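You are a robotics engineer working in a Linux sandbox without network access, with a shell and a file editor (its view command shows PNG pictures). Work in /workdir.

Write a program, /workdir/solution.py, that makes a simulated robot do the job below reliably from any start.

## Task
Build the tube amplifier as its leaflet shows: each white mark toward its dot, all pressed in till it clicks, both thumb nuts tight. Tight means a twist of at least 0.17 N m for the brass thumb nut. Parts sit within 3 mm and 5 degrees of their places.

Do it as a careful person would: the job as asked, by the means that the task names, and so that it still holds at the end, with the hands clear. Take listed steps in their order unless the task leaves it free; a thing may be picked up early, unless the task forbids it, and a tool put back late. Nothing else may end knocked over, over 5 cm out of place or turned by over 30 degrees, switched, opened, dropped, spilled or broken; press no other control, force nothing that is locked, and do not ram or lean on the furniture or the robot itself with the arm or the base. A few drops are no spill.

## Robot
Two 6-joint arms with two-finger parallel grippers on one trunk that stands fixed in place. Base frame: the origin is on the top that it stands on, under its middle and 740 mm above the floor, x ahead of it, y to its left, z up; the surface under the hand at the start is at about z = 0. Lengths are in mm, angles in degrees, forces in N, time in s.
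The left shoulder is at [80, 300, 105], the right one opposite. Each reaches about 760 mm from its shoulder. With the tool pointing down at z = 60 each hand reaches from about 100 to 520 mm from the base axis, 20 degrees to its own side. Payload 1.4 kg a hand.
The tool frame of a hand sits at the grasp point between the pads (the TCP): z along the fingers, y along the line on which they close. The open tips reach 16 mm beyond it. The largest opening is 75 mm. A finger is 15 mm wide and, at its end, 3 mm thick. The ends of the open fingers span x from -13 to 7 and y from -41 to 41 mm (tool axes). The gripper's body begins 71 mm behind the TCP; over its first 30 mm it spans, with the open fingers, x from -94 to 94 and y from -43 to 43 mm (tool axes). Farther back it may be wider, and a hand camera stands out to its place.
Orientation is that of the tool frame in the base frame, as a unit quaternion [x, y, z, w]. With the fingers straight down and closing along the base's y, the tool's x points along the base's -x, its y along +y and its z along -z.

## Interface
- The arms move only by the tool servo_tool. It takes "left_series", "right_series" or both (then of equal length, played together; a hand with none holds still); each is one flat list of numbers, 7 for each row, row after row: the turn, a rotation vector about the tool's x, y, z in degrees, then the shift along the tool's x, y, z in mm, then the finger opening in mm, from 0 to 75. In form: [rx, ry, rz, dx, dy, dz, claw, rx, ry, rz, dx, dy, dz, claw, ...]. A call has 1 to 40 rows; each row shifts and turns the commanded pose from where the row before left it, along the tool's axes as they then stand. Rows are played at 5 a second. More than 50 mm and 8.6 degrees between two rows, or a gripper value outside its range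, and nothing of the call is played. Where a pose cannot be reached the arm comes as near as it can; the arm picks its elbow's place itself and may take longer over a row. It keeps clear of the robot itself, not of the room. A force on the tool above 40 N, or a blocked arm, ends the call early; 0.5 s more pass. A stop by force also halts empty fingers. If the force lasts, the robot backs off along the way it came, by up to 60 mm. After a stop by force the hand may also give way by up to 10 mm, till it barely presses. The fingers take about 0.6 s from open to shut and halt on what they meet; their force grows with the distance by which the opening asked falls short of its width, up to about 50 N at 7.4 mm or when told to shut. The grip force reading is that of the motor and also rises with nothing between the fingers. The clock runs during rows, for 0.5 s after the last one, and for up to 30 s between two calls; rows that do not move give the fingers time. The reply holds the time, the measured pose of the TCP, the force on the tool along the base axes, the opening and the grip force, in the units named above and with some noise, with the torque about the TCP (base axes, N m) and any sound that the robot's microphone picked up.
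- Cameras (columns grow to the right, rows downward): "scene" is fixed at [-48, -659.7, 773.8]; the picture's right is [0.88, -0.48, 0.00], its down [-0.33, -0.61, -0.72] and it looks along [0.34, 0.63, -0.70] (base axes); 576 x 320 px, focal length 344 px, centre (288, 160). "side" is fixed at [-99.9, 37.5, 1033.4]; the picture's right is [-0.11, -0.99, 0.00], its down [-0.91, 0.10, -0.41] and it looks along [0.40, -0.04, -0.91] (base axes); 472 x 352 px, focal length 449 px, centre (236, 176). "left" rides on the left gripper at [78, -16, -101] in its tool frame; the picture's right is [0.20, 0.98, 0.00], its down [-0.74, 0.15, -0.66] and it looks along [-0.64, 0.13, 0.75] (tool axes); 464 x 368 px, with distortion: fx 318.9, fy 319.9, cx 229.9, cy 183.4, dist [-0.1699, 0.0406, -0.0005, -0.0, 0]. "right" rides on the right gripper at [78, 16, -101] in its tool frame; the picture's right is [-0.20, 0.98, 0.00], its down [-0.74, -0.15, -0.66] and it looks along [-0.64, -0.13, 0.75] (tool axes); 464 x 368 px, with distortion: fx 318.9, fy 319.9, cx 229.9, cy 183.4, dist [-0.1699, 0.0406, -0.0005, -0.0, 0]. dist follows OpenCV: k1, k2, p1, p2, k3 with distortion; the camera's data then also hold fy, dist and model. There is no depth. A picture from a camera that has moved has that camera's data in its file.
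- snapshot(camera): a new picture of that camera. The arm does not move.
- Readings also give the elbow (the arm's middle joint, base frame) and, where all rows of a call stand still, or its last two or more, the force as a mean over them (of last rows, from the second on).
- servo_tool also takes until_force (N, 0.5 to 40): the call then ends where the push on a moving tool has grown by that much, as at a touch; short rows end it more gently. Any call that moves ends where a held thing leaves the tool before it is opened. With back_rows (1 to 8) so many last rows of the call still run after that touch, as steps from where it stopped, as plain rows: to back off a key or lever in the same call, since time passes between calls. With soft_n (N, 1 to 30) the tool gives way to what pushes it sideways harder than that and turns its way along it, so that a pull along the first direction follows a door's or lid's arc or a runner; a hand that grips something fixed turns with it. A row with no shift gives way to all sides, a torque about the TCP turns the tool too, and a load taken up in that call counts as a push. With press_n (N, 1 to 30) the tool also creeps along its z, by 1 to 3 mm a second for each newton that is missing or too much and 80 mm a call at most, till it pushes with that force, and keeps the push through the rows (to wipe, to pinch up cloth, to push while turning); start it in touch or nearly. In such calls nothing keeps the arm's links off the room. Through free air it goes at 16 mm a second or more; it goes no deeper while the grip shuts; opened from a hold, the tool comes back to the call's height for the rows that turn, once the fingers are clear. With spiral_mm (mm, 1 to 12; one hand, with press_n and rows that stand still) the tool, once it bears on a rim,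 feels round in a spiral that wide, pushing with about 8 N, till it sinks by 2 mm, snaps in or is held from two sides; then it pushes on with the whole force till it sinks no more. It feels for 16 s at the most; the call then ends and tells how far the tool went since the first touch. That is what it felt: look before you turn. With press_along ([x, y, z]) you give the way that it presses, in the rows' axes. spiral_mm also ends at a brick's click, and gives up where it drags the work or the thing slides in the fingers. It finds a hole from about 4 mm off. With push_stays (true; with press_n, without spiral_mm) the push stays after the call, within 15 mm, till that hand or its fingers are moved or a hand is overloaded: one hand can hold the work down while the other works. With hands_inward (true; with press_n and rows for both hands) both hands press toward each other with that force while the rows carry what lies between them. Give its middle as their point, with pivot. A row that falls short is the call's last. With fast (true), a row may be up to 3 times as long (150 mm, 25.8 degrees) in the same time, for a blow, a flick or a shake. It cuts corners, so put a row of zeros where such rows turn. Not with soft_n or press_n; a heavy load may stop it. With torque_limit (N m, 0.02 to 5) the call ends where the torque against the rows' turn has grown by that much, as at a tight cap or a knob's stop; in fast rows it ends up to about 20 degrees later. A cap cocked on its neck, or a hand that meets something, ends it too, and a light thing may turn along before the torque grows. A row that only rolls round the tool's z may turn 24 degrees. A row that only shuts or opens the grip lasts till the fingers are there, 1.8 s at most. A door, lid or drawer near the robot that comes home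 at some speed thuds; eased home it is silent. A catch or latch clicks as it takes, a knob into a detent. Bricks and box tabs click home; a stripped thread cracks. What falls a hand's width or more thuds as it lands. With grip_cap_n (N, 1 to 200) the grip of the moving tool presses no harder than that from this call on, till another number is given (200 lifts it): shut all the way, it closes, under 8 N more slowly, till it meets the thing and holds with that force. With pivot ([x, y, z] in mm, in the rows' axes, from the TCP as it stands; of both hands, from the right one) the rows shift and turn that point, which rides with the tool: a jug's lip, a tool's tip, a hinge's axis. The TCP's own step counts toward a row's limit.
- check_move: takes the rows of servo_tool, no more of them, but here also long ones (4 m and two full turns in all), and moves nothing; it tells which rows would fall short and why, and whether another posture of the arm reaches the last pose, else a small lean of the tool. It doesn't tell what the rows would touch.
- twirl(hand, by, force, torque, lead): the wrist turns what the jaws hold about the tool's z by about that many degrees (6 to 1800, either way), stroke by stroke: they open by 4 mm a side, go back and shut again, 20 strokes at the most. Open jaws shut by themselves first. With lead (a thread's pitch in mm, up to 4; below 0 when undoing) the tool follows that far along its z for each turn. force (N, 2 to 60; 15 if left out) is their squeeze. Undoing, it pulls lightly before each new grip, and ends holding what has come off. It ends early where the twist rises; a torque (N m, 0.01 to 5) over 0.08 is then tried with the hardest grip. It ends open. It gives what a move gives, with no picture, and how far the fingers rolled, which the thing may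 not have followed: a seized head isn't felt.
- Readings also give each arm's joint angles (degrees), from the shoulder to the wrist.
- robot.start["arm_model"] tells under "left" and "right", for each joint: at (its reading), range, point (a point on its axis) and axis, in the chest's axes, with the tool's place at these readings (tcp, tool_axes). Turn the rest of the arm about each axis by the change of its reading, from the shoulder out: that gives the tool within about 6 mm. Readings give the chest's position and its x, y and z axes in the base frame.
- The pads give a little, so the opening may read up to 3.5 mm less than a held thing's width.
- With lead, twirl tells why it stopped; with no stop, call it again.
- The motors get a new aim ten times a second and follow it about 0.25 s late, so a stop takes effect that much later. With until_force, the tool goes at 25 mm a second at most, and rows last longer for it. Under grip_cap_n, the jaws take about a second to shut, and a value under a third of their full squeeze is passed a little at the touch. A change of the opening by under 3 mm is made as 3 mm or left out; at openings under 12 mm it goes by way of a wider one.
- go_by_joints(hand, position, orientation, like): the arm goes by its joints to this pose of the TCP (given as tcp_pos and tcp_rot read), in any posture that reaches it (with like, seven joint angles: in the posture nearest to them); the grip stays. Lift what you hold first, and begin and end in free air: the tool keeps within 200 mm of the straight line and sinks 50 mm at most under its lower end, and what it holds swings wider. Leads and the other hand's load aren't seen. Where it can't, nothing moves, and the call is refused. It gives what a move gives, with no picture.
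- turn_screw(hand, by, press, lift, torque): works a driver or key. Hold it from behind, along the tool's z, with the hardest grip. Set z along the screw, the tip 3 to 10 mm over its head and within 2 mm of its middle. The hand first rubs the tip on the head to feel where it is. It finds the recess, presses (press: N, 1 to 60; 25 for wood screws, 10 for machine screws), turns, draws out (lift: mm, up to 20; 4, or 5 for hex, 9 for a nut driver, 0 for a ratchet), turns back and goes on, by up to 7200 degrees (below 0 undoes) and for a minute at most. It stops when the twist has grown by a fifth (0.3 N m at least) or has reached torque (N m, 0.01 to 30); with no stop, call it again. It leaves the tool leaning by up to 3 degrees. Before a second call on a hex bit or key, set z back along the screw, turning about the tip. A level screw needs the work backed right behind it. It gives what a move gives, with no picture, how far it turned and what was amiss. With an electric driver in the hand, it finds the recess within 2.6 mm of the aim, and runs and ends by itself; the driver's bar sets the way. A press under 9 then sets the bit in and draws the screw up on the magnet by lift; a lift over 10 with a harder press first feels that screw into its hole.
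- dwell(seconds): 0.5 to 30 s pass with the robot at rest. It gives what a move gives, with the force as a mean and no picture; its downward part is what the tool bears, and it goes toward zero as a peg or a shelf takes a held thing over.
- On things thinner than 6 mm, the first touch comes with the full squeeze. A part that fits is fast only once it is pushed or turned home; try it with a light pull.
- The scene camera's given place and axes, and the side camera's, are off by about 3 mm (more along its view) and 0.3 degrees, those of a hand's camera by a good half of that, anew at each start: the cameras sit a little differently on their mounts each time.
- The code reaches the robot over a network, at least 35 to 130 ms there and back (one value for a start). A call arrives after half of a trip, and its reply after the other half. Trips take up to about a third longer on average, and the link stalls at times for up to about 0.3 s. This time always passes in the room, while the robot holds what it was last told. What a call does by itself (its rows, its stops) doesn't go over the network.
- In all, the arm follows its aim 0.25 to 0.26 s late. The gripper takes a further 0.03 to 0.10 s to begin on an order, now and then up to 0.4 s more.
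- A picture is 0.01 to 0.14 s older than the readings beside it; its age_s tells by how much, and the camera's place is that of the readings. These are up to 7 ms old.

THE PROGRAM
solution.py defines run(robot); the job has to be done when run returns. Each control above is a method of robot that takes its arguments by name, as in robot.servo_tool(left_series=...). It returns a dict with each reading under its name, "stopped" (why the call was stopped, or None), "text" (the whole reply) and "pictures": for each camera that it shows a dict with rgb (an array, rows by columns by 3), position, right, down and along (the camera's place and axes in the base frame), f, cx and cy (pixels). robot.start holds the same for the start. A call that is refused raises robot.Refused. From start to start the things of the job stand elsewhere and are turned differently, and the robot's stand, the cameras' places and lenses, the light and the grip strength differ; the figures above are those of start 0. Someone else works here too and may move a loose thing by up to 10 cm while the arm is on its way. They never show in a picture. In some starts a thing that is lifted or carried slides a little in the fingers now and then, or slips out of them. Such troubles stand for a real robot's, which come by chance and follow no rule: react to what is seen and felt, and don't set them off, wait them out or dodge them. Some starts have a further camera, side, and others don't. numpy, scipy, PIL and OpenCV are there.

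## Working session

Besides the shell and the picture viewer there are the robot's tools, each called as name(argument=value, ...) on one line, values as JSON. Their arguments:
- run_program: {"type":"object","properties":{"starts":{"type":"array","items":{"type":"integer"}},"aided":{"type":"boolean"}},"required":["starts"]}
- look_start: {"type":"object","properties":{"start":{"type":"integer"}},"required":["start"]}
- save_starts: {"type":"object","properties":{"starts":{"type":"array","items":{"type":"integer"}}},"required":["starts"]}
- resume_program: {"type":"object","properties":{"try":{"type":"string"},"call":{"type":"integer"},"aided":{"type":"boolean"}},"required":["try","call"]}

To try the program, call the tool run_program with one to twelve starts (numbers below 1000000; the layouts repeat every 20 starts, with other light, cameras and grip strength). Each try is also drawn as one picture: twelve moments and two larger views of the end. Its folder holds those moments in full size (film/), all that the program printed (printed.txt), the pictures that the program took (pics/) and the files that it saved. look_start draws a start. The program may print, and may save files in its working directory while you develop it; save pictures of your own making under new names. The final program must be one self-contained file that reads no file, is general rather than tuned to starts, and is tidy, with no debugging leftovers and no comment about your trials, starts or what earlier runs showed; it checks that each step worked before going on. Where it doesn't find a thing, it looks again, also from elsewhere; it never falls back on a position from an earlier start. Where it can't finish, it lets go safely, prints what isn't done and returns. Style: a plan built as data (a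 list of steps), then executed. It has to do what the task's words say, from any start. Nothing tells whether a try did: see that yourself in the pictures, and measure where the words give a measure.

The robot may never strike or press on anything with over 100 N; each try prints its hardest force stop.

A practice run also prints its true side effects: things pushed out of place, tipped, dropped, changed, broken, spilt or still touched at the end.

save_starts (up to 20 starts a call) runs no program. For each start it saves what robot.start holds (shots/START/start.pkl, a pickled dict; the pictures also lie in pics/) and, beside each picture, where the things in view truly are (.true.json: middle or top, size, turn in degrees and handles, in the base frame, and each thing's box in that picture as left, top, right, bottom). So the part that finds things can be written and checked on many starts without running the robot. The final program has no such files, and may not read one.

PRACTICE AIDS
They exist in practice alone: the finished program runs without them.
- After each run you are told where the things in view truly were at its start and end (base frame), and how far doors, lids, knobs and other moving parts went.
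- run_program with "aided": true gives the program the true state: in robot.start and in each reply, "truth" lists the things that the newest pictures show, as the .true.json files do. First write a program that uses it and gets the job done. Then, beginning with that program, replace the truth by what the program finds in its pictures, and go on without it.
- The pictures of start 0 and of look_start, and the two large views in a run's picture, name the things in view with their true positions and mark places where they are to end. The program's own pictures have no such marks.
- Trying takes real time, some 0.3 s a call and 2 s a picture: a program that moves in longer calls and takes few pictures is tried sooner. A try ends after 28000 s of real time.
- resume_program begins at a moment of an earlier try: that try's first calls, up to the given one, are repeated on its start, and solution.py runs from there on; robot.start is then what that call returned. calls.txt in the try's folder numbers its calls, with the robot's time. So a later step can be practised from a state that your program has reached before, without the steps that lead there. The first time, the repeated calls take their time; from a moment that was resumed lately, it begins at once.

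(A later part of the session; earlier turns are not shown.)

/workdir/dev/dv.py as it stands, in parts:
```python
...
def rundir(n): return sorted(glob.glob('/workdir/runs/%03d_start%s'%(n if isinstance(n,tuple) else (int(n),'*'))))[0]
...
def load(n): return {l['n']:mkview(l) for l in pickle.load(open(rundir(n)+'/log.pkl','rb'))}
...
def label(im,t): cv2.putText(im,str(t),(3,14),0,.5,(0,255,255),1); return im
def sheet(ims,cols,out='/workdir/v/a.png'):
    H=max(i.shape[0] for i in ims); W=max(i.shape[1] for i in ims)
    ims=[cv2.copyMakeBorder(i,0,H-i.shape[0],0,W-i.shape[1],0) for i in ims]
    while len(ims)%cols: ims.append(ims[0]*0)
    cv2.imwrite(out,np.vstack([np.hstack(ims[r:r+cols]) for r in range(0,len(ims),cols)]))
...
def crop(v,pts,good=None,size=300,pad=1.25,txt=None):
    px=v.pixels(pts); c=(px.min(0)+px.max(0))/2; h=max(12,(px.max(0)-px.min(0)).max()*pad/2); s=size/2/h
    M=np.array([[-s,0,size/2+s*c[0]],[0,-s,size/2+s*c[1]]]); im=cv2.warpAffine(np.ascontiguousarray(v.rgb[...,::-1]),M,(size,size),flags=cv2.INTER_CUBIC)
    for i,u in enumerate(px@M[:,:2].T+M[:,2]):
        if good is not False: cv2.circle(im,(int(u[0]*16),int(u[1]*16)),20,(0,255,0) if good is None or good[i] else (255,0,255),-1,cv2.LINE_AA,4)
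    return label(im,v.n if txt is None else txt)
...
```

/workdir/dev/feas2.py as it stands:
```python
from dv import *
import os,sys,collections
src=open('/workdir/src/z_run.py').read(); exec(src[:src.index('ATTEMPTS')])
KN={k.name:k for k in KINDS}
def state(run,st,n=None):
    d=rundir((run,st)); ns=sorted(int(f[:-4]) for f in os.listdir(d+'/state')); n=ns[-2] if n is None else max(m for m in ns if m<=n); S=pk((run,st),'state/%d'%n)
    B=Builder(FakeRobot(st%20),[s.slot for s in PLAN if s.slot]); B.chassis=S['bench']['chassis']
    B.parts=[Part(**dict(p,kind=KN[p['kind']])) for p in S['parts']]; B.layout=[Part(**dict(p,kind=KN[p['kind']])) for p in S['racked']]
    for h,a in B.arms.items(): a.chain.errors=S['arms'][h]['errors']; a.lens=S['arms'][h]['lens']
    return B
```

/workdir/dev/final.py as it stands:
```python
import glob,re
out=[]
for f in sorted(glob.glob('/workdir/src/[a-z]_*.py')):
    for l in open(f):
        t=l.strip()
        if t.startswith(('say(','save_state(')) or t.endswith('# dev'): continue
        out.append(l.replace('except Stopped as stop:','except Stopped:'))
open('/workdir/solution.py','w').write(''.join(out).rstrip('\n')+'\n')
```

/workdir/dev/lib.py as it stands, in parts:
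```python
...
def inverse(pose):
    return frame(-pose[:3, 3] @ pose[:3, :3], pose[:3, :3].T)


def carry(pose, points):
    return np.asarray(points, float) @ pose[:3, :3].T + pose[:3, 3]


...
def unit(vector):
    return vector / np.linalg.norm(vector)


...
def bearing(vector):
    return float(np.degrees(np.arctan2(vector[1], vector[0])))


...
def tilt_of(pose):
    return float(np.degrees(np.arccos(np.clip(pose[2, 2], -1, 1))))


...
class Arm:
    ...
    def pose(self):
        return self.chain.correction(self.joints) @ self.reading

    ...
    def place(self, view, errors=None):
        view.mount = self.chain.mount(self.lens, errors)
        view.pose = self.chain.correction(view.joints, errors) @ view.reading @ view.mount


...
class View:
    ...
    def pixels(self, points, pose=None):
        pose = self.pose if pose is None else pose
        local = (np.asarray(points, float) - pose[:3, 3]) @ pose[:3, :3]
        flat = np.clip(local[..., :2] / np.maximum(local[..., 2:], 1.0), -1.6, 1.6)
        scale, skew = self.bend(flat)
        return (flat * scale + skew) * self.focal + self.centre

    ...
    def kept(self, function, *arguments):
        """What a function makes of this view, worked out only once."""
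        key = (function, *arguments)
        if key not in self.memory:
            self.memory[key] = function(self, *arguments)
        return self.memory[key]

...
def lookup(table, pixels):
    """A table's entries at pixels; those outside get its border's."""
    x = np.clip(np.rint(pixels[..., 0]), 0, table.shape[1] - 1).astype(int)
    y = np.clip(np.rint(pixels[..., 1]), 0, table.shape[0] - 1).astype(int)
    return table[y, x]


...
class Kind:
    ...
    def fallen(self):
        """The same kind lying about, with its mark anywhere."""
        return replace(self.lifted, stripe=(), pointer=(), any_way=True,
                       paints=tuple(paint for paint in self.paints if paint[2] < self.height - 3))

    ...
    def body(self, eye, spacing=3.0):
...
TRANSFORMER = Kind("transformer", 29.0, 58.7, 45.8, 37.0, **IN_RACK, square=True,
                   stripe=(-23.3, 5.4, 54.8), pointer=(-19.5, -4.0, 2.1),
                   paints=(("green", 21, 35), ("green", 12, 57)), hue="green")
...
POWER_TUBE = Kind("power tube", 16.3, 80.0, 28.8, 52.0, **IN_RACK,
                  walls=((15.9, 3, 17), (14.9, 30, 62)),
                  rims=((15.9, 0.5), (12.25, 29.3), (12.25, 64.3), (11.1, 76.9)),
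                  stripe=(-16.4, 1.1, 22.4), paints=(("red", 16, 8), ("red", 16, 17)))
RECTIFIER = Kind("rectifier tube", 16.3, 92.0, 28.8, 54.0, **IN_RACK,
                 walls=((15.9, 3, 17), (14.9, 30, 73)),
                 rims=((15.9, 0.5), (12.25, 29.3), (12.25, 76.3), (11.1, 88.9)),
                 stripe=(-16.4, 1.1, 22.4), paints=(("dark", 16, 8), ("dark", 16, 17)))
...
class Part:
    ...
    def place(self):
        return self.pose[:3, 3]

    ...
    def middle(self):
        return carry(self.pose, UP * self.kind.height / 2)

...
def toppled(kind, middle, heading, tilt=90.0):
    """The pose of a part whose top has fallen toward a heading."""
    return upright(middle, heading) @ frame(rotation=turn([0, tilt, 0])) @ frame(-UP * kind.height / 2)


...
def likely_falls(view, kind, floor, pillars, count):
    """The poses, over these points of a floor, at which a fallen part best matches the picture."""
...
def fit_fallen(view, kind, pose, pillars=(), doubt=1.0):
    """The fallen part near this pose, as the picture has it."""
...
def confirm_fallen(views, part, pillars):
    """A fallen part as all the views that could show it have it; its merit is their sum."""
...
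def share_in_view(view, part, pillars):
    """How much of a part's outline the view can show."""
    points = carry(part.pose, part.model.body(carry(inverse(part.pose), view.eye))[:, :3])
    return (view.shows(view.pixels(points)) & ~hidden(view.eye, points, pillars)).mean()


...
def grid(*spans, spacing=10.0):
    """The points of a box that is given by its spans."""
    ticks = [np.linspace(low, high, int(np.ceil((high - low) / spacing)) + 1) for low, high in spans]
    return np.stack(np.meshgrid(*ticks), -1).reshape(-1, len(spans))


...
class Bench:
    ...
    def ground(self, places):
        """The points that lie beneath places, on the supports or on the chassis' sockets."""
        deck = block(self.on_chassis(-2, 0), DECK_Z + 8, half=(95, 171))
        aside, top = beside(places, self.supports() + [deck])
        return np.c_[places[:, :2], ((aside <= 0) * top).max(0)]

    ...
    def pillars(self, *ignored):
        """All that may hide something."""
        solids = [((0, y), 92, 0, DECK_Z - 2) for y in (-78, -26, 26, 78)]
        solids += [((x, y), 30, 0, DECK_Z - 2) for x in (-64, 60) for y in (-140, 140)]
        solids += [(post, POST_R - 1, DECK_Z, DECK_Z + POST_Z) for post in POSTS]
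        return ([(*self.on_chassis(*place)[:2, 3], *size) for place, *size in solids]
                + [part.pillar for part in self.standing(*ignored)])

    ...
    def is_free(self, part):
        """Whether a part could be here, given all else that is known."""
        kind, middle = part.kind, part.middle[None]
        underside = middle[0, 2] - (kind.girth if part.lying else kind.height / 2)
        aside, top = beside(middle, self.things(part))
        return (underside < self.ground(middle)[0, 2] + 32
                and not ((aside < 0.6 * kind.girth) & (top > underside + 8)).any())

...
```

View /workdir/v/a.png

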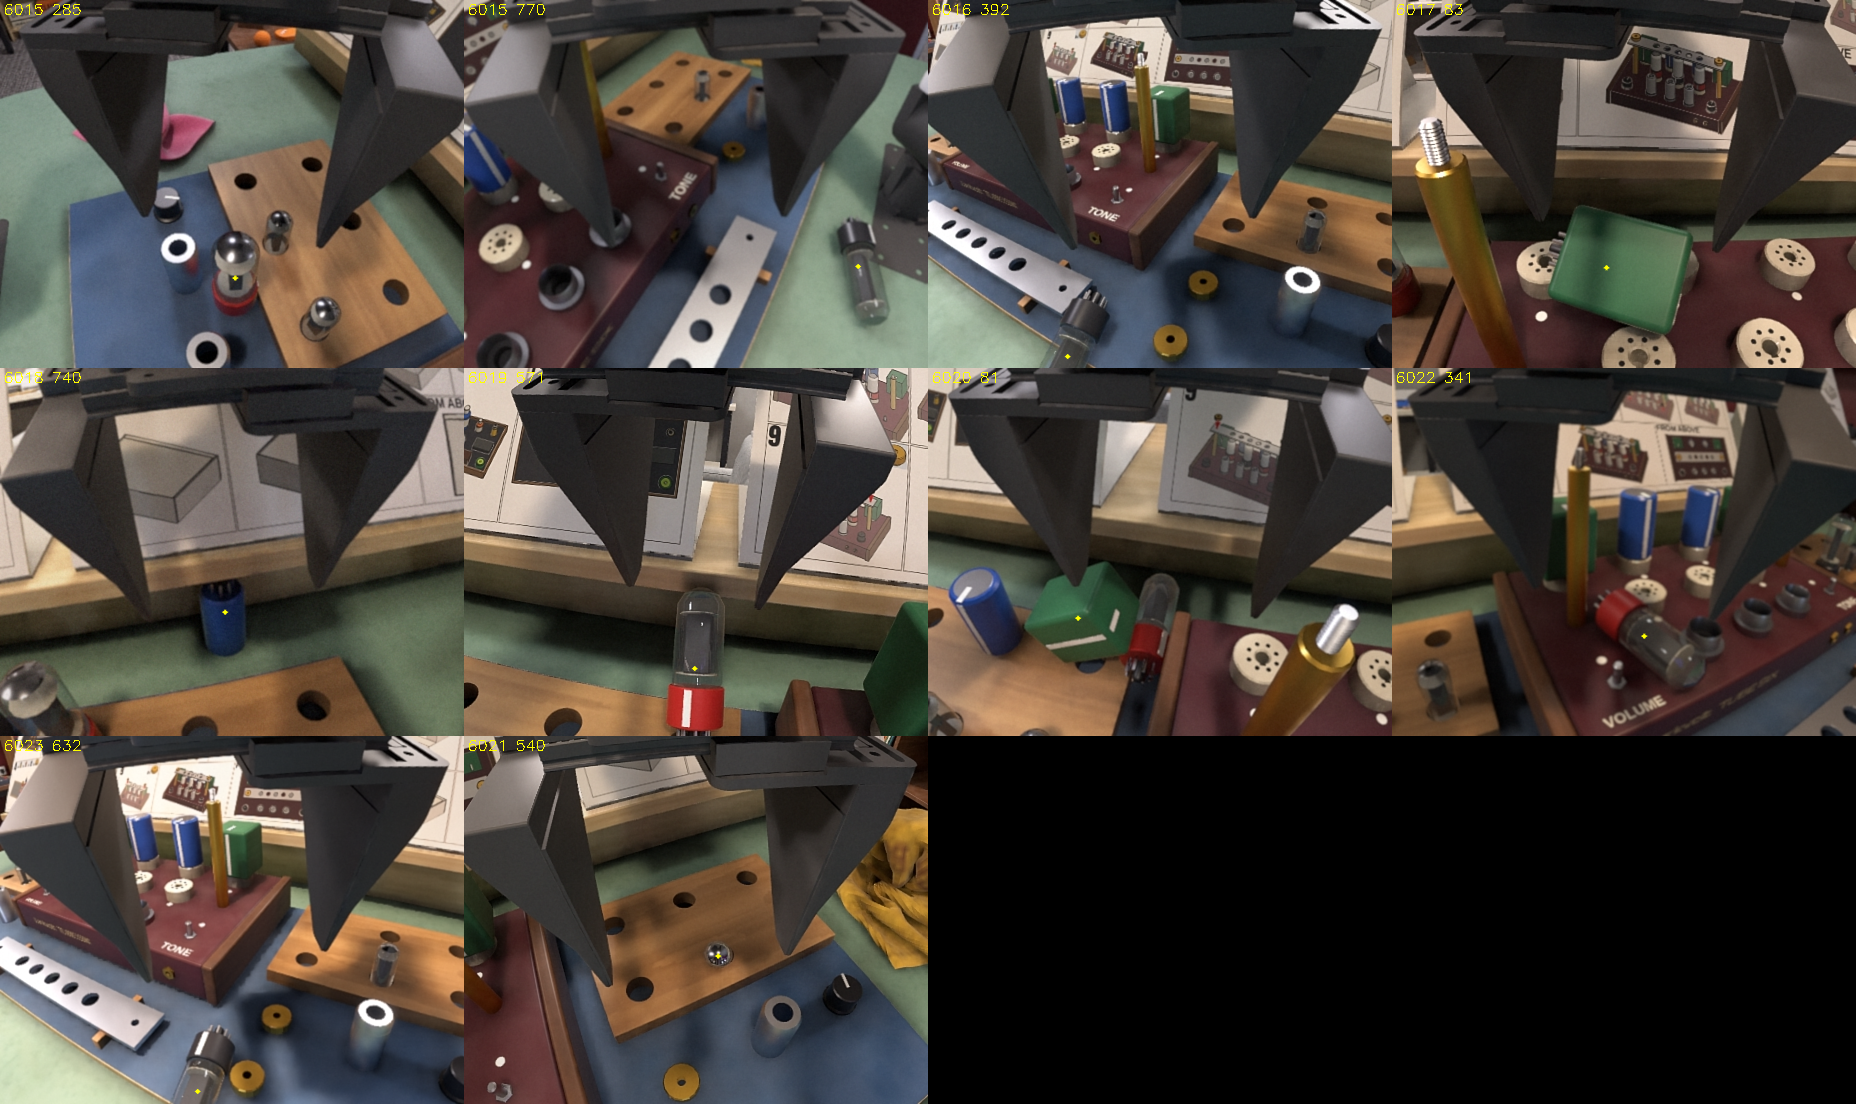

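```bash
cd /workdir && grep -n "no free way" -B9 -A12 runs/046_start6023/out.txt | cut -c1-160; ls runs/046_start8002/pics | grep scene | head; grep -n "^1010 " -B1 -A1 runs/046_start8002/io.txt | cut -c1-330
```

```text
102-[192] == state fit the left power tube
103-[192] power tube left 4.9 yaw -41 -30 lean 10 [413.2 188.2  25.8]
104-[194]   seen 194 0.88
105-[196]   seen 196 0.94
106-[198]   at [ 0.3 -0.5  0.2  0.  -0.   1.2] [ 0.6 -0.3  0.9 -0.2 -0.3  0. ]
107-[201]   SLID [ 3.1 -0.6 18.5  0.6 -0.2  0.7]
108-[201]   SLID [ 0.3 -0.1 -1.7 -0.1 -0.6  0.1]
109-[201]   held 201 0.94 [0. 0. 0. 0. 0. 0.]
110-[202] == state picked
111:[202] TROUBLE fit the left power tube the left hand finds no free way
112-[202] == state trouble
113-[206]   held 206 0.88 [ 0.1  0.2  0.1 -0.1  0.2  0. ]
114-[211]   down 21.9 [-0.5  0.1 22.7  0.1  0.  -0. ] [ 2.1 -1.6  0. ]
115-[212]   down 19.4 [-0.2  0.3 20.6 -0.  -0.1 -0. ] [ 1.4 -0.7  0.8]
116-[213]   down 16.9 [ 0.7 -0.1 19.2 -0.  -0.2 -0. ] [ 2.4 -0.7 -0.5]
117-[214]   down 14.4 [-0.2  0.4 16.3 -0.  -0.1 -0. ] [ 1.6 -0.7  0.6]
118-[215]   down 11.9 [ 0.3 -0.4 13.9 -0.  -0.2 -0. ] [ 1.6 -0.2 -0.1]
119-[216]   down 9.4 [-0.1  0.  10.7  0.  -0.1 -0. ] [ 2.  -1.1  0.1]
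120-[217]   down 6.9 [-0.8 -0.1  8.1  0.  -0.1 -0. ] [ 5.7 -1.7  1.8]
121-[218]   down 4.4 [ 0.9 -0.2  6.9 -0.  -0.2 -0. ] [1.3 0.2 0.1]
122-[219]   down 1.9 [ 1.4 -0.7  6.3 -0.1 -0.4 -0. ] [2.9 0.2 2.5]
123-[222] == state fit the left power tube
000_scene.json
000_scene.png
094_scene.json
094_scene.png
1002_scene.json
1002_scene.png
1068_scene.json
1068_scene.png
1082_scene.json
1082_scene.png
1051-1009 snapshot right
1052:1010 1523.3 servo right 17 {} [302.2, -225.5, 165.9] F [0.1, 1.0, -0.3] M [-0.02, -0.04, -0.02] g 0.0 40.4 heard: thud stopped in row 8 (right hand): the held thing left the tool; the commanded pose is now the measured one
1053-1011 snapshot scene
```

```bash
cd /workdir && ./p <<'E'
import glob
f=sorted(glob.glob(rundir((46,8002))+'/pics/*scene.png'),key=lambda f:int(f.split('/')[-1].split('_')[0])); print(f[-3:])
V=load((46,8002))
print({(tuple(t['centre']),t['tilt']) for v in V.values() if v.n>1010 and v.truth for t in v.truth if 'nut' in t['name']})
a=cv2.resize(cv2.imread(f[-1]),None,fx=2,fy=2,interpolation=cv2.INTER_CUBIC)
sheet([a,np.vstack([np.hstack([label(big(V[n],.85),n) for n in ns]) for ns in ([1012,1014],[1016,1018]) ])],2)
E
```

```text
['/workdir/runs/046_start8002/pics/1120_scene.png', '/workdir/runs/046_start8002/pics/1176_scene.png', '/workdir/runs/046_start8002/pics/1188_scene.png']
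set()
```

View /workdir/v/a.png

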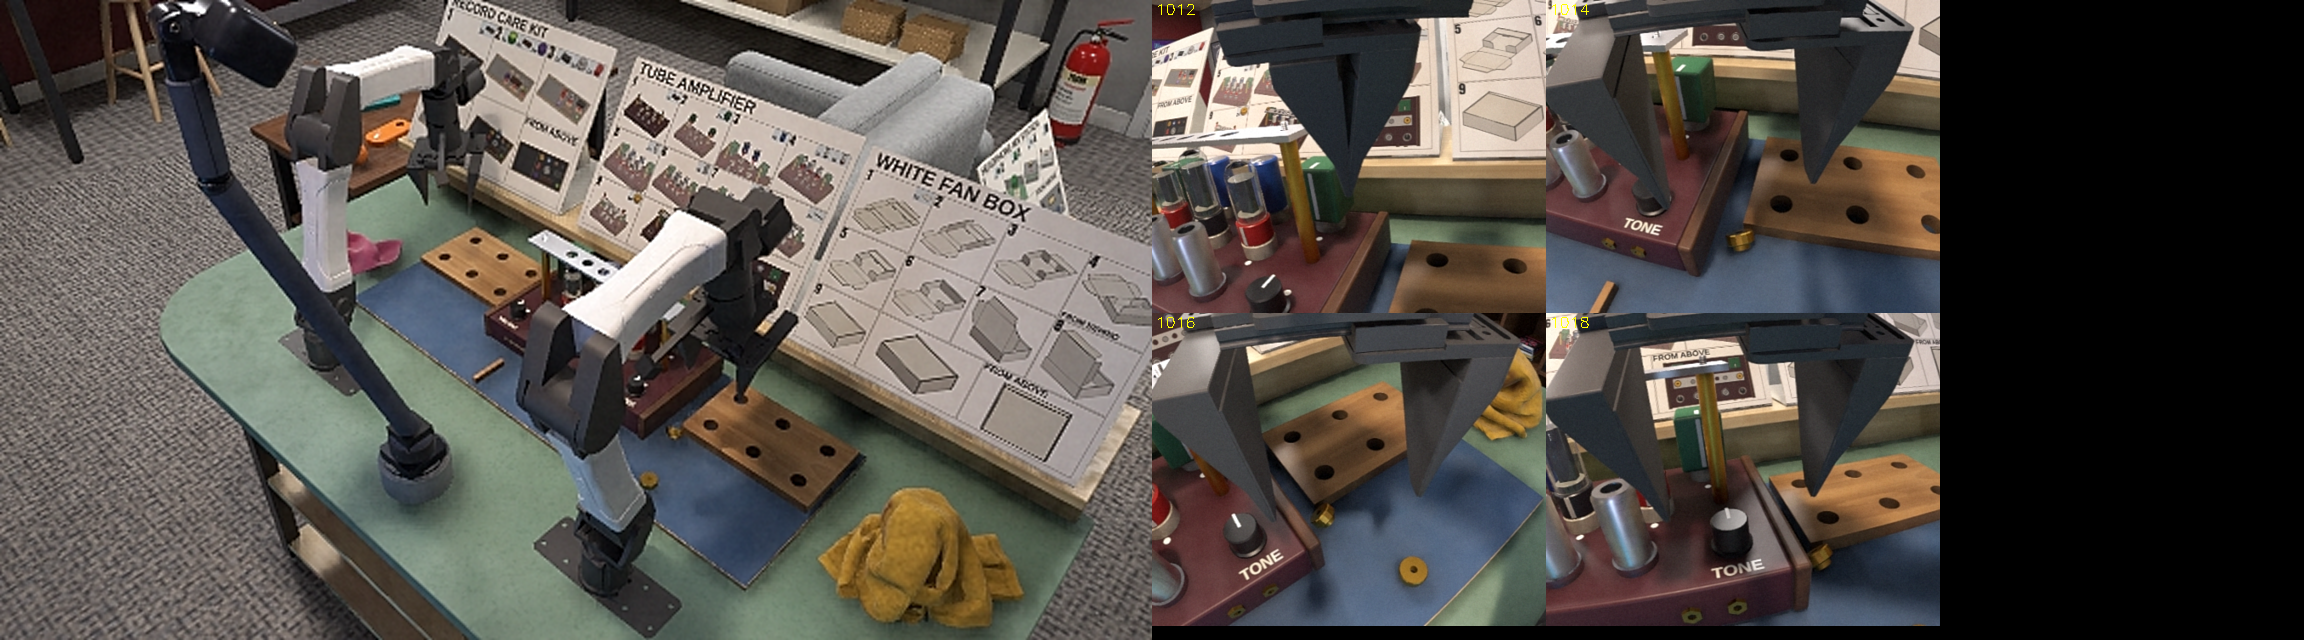

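```bash
cd /workdir && ./p <<'E'
from feas2 import *
import lib
for st,kind,c,h,t,n0,n1 in ((6017,TRANSFORMER,(396,46,91),-112,90,73,84),(6019,POWER_TUBE,(452,197,60),0,46,415,428),(6023,RECTIFIER,(174,-245,24),12,94,274,390)):
    B=state(46,st,n0+1); V=[v for v in load((46,st)).values() if n0+1<v.n<=n1]; c=np.array(c,float)
    B.parts=[p for p in B.parts if not(p.kind is kind and (p.place[2]>70 and not p.fitted or np.linalg.norm(p.place[:2]-c[:2])<40))]
    if st==6017: B.parts=[p for p in B.parts if not(p.kind is kind and p.place[1]>0)]
    if st==6023: B.parts=[p for p in B.parts if p.kind is not kind]
    part=Part(kind,toppled(kind,c,h,t)); pil=B.pillars()
    r=confirm_fallen(V,part,pil); print(st,'confirm',r.middle,bearing(r.pose[:3,2]),tilt_of(r.pose),r.merit,'free',B.is_free(r))
    for v in V:
        sh=share_in_view(v,r,pil)
        if sh>.2:
            px=v.pixels(c[None]); hued=cv2.blur(v.kept(paint_map,kind.hue).astype(np.float32),(7,7))
            floor=B.ground(c+grid((-20,20),(-20,20),(0,0),spacing=2.5)); G=likely_falls(v,kind.fallen,floor,pil,3)
            print('  ',v.n,'share %.2f d %.0f hue %.2f fit %.2f'%(sh,np.linalg.norm(v.eye-c),lookup(hued,px)[0],fit_fallen(v,kind,r.pose,pil).merit),[(g.middle.round().tolist(),round(bearing(g.pose[:3,2])),round(tilt_of(g.pose)),round(g.merit,2)) for g in G[:2]])
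E
grep stock runs/046_start6017/out.txt | sed -n '10,13p' | cut -c1-200;  grep stock runs/046_start6019/out.txt | grep power | sed -n '2,8p' | cut -c1-200
```

```text
6017 confirm [396.  46.  91.] -112.0 90.0 0.0 free True
   75 share 0.52 d 165 hue 0.00 fit -0.28 [([411.0, 66.0, 103.0], -170, 50, np.float64(0.83)), ([411.0, 56.0, 103.0], -175, 50, np.float64(0.81))]
   77 share 0.83 d 218 hue 0.00 fit 0.17 [([384.0, 44.0, 103.0], -54, 32, np.float64(0.65)), ([381.0, 48.0, 103.0], 86, 50, np.float64(0.63))]
   79 share 0.57 d 231 hue 1.00 fit -0.08 [([376.0, 56.0, 103.0], 167, 50, np.float64(0.81)), ([396.0, 48.0, 103.0], 167, 32, np.float64(0.8))]
   81 share 0.33 d 187 hue 1.00 fit 0.16 [([406.0, 38.0, 103.0], 139, 50, np.float64(0.65)), ([398.0, 48.0, 103.0], 176, 32, np.float64(0.63))]
   83 share 1.00 d 167 hue 1.00 fit 0.18 [([378.0, 38.0, 103.0], 161, 32, np.float64(0.9)), ([388.0, 36.0, 103.0], 161, 50, np.float64(0.89))]
6019 confirm [451.26 196.7   61.97] 6.15897865418471 46.41960580013746 -0.5434054902783868 free True
   417 share 0.77 d 191 hue 1.00 fit 0.34 [([472.0, 204.0, 40.0], 0, 32, np.float64(0.7)), ([470.0, 177.0, 16.0], -87, 90, np.float64(0.65))]
   421 share 0.89 d 216 hue 1.00 fit 0.01 [([462.0, 204.0, 49.0], -5, 32, np.float64(0.82)), ([467.0, 207.0, 40.0], 0, 32, np.float64(0.78))]
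   423 share 1.00 d 242 hue 1.00 fit 0.45 [([472.0, 194.0, 40.0], 18, 32, np.float64(0.78)), ([467.0, 192.0, 40.0], 149, 32, np.float64(0.75))]
   425 share 0.81 d 229 hue 1.00 fit 0.11 [([472.0, 194.0, 40.0], 16, 32, np.float64(0.75)), ([467.0, 194.0, 40.0], 166, 32, np.float64(0.73))]
   427 share 1.00 d 269 hue 1.00 fit 0.22 [([472.0, 204.0, 40.0], 3, 32, np.float64(0.75)), ([447.0, 192.0, 66.0], -153, 32, np.float64(0.72))]
6023 confirm [ 174. -245.   24.] 12.0 94.0 0.0 free True
   312 share 0.32 d 236 hue 1.00 fit 0.00 [([194.0, -238.0, 54.0], 169, 32, np.float64(0.79)), ([194.0, -248.0, 54.0], 164, 32, np.float64(0.79))]
   314 share 0.86 d 322 hue 1.00 fit -0.46 [([166.0, -245.0, 25.0], -175, 90, np.float64(0.86)), ([192.0, -225.0, 49.0], 109, 50, np.float64(0.83))]
   316 share 0.30 d 324 hue 0.96 fit 0.02 []
   333 share 0.60 d 561 hue 1.00 fit -0.45 []
   342 share 0.23 d 319 hue 0.16 fit 0.01 []
   344 share 0.40 d 288 hue 1.00 fit 0.10 [([192.0, -262.0, 49.0], -104, 50, np.float64(0.73)), ([194.0, -250.0, 54.0], -82, 32, np.float64(0.7))]
   348 share 0.37 d 239 hue 1.00 fit 0.05 [([192.0, -248.0, 54.0], -143, 32, np.float64(0.91)), ([189.0, -238.0, 54.0], -174, 32, np.float64(0.86))]
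   350 share 0.26 d 285 hue 1.00 fit 0.10 [([189.0, -230.0, 54.0], 127, 32, np.float64(0.72)), ([192.0, -230.0, 49.0], 109, 50, np.float64(0.66))]
   382 share 0.34 d 235 hue 1.00 fit -0.01 [([194.0, -248.0, 54.0], 164, 32, np.float64(0.83)), ([189.0, -238.0, 54.0], 156, 32, np.float64(0.8))]
   384 share 0.83 d 322 hue 1.00 fit -0.45 [([166.0, -240.0, 25.0], -175, 90, np.float64(0.84)), ([192.0, -225.0, 49.0], 109, 50, np.float64(0.82))]
[79]   stock transformer [([479.0, 263.0, 22.0], 83, -0.35)]
[81]   stock transformer [([485.0, 39.0, 38.0], 128, np.float64(-0.06)), ([481.0, 89.0, 32.0], 49, np.float64(-0.33)), ([479.0, 263.0, 22.0], 83, -0.35)]
[83]   stock transformer [([485.0, 39.0, 38.0], 128, np.float64(-0.21)), ([481.0, 89.0, 32.0], 49, np.float64(-0.33)), ([479.0, 263.0, 22.0], 83, -0.35)]
[116]   stock transformer [([464.0, -286.0, 34.0], 55, np.float64(0.23)), ([454.0, 234.0, 47.0], 130, np.float64(0.13)), ([479.0, -387.0, 32.0], 39, np.float64(-0.04)), ([439.0, 312.0, 41.0], 83, np.f
[371]   stock power tube [([455.0, 170.0, 37.0], 90, np.float64(-0.09))]
[373]   stock power tube [([455.0, 170.0, 37.0], 90, np.float64(-0.09))]
[375]   stock power tube [([455.0, 170.0, 37.0], 90, np.float64(-0.09))]
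[412]   stock power tube [([467.0, 197.0, 66.0], 0, 0.28), ([386.0, 187.0, 64.0], 52, -0.35)]
[423]   stock power tube [([480.0, 192.0, 30.0], 125, -0.35)]
[425]   stock power tube [([477.0, 189.0, 32.0], 124, -0.35)]
[427]   stock power tube [([477.0, 189.0, 32.0], 124, -0.35)]
```

```bash
cd /workdir && ./p <<'E'
from feas2 import *
ims=[]
for st,kind,c,h,t,n0,ns in ((6017,TRANSFORMER,(396,46,91+7),-112,90,73,(77,83)),(6019,POWER_TUBE,(452+5,197,60+5),0,46,415,(421,423)),(6023,RECTIFIER,(174-6,-245,24),192,94,274,(314,384))):
    V=load((46,st))
    for n in ns:
        v=V[n]; c=np.array(c,float); 
        if st==6017: c=np.array([396,46,91.])+unit(np.array([np.cos(np.radians(h)),np.sin(np.radians(h)),0]))*6.7
        pose=toppled(kind,c,h,t); f=fit_fallen(v,kind,pose); 
        for P,txt in ((pose,'%d'%n),(f.pose,'%.2f'%f.merit)):
            pts=carry(P,kind.fallen.body(carry(inverse(P),v.eye))[:,:3]); ims.append(crop(v,pts,txt=txt))
        print(st,n,f.middle,bearing(f.pose[:3,2]),tilt_of(f.pose),f.merit)
sheet(ims,4)
E
```

```text
6017 77 [392.07  38.13  90.3 ] -113.70184733045002 82.99217153718553 0.19662309368191722
6017 83 [394.06  39.83  87.88] -111.5682289470266 90.85646383440559 0.7032980410257975
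6019 421 [458.17 197.7   65.55] 4.604065103153675 42.835442904322555 0.9914583333333333
6019 423 [458.98 196.59  63.92] 5.03993033724278 49.62086736124035 0.9885416666666667
6023 314 [ 168.26 -244.65   22.9 ] -163.8700098128561 89.25874384580675 0.5751995472241475
6023 384 [ 168.21 -244.08   23.42] -164.0911524075572 89.31141436565562 0.7846492041340751
```

View /workdir/v/a.png

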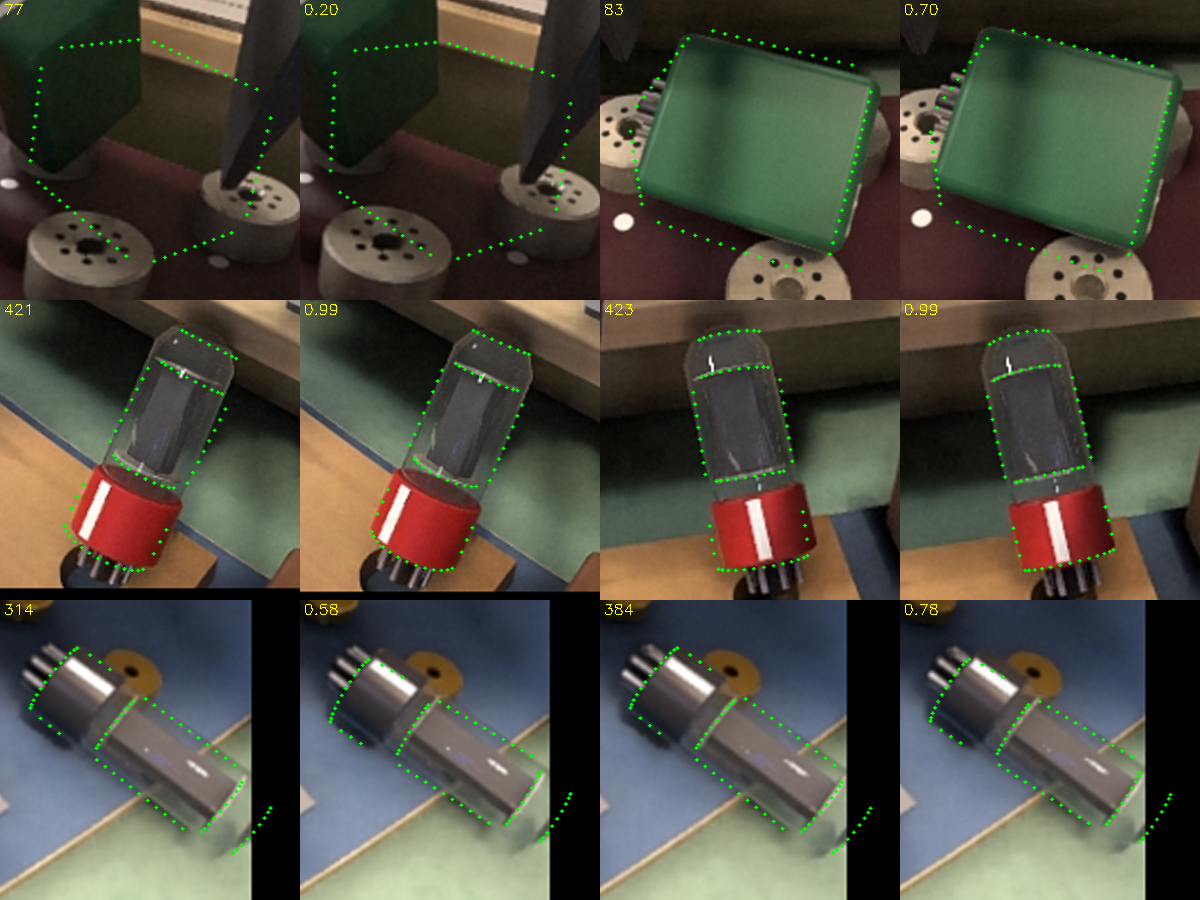

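```bash
cd /workdir; wc -l src/*.py; cat build.sh; ls runs | tail -5
```

```text
   125 src/a_base.py
   252 src/b_arm.py
   247 src/c_view.py
   110 src/d_chassis.py
   229 src/e_parts.py
   236 src/e_search.py
   111 src/f_space.py
   273 src/g_bench.py
   578 src/h_hands.py
   212 src/i_guard.py
   187 src/j_nuts.py
    66 src/z_run.py
  2626 total
#!/bin/bash
# build.sh [files after src/[a-y]*.py]; "final" = no hooks
cd /workdir
if [ "$1" = final ]; then python3 dev/final.py; else cat src/[a-y]_*.py "${@:-src/z_run.py}" dev/hooks.py > solution.py; fi
cat src/[a-y]_*.py > dev/lib.py; python3 -m py_compile solution.py
046_start6021
046_start6022
046_start6023
046_start8002
046_start8005
```

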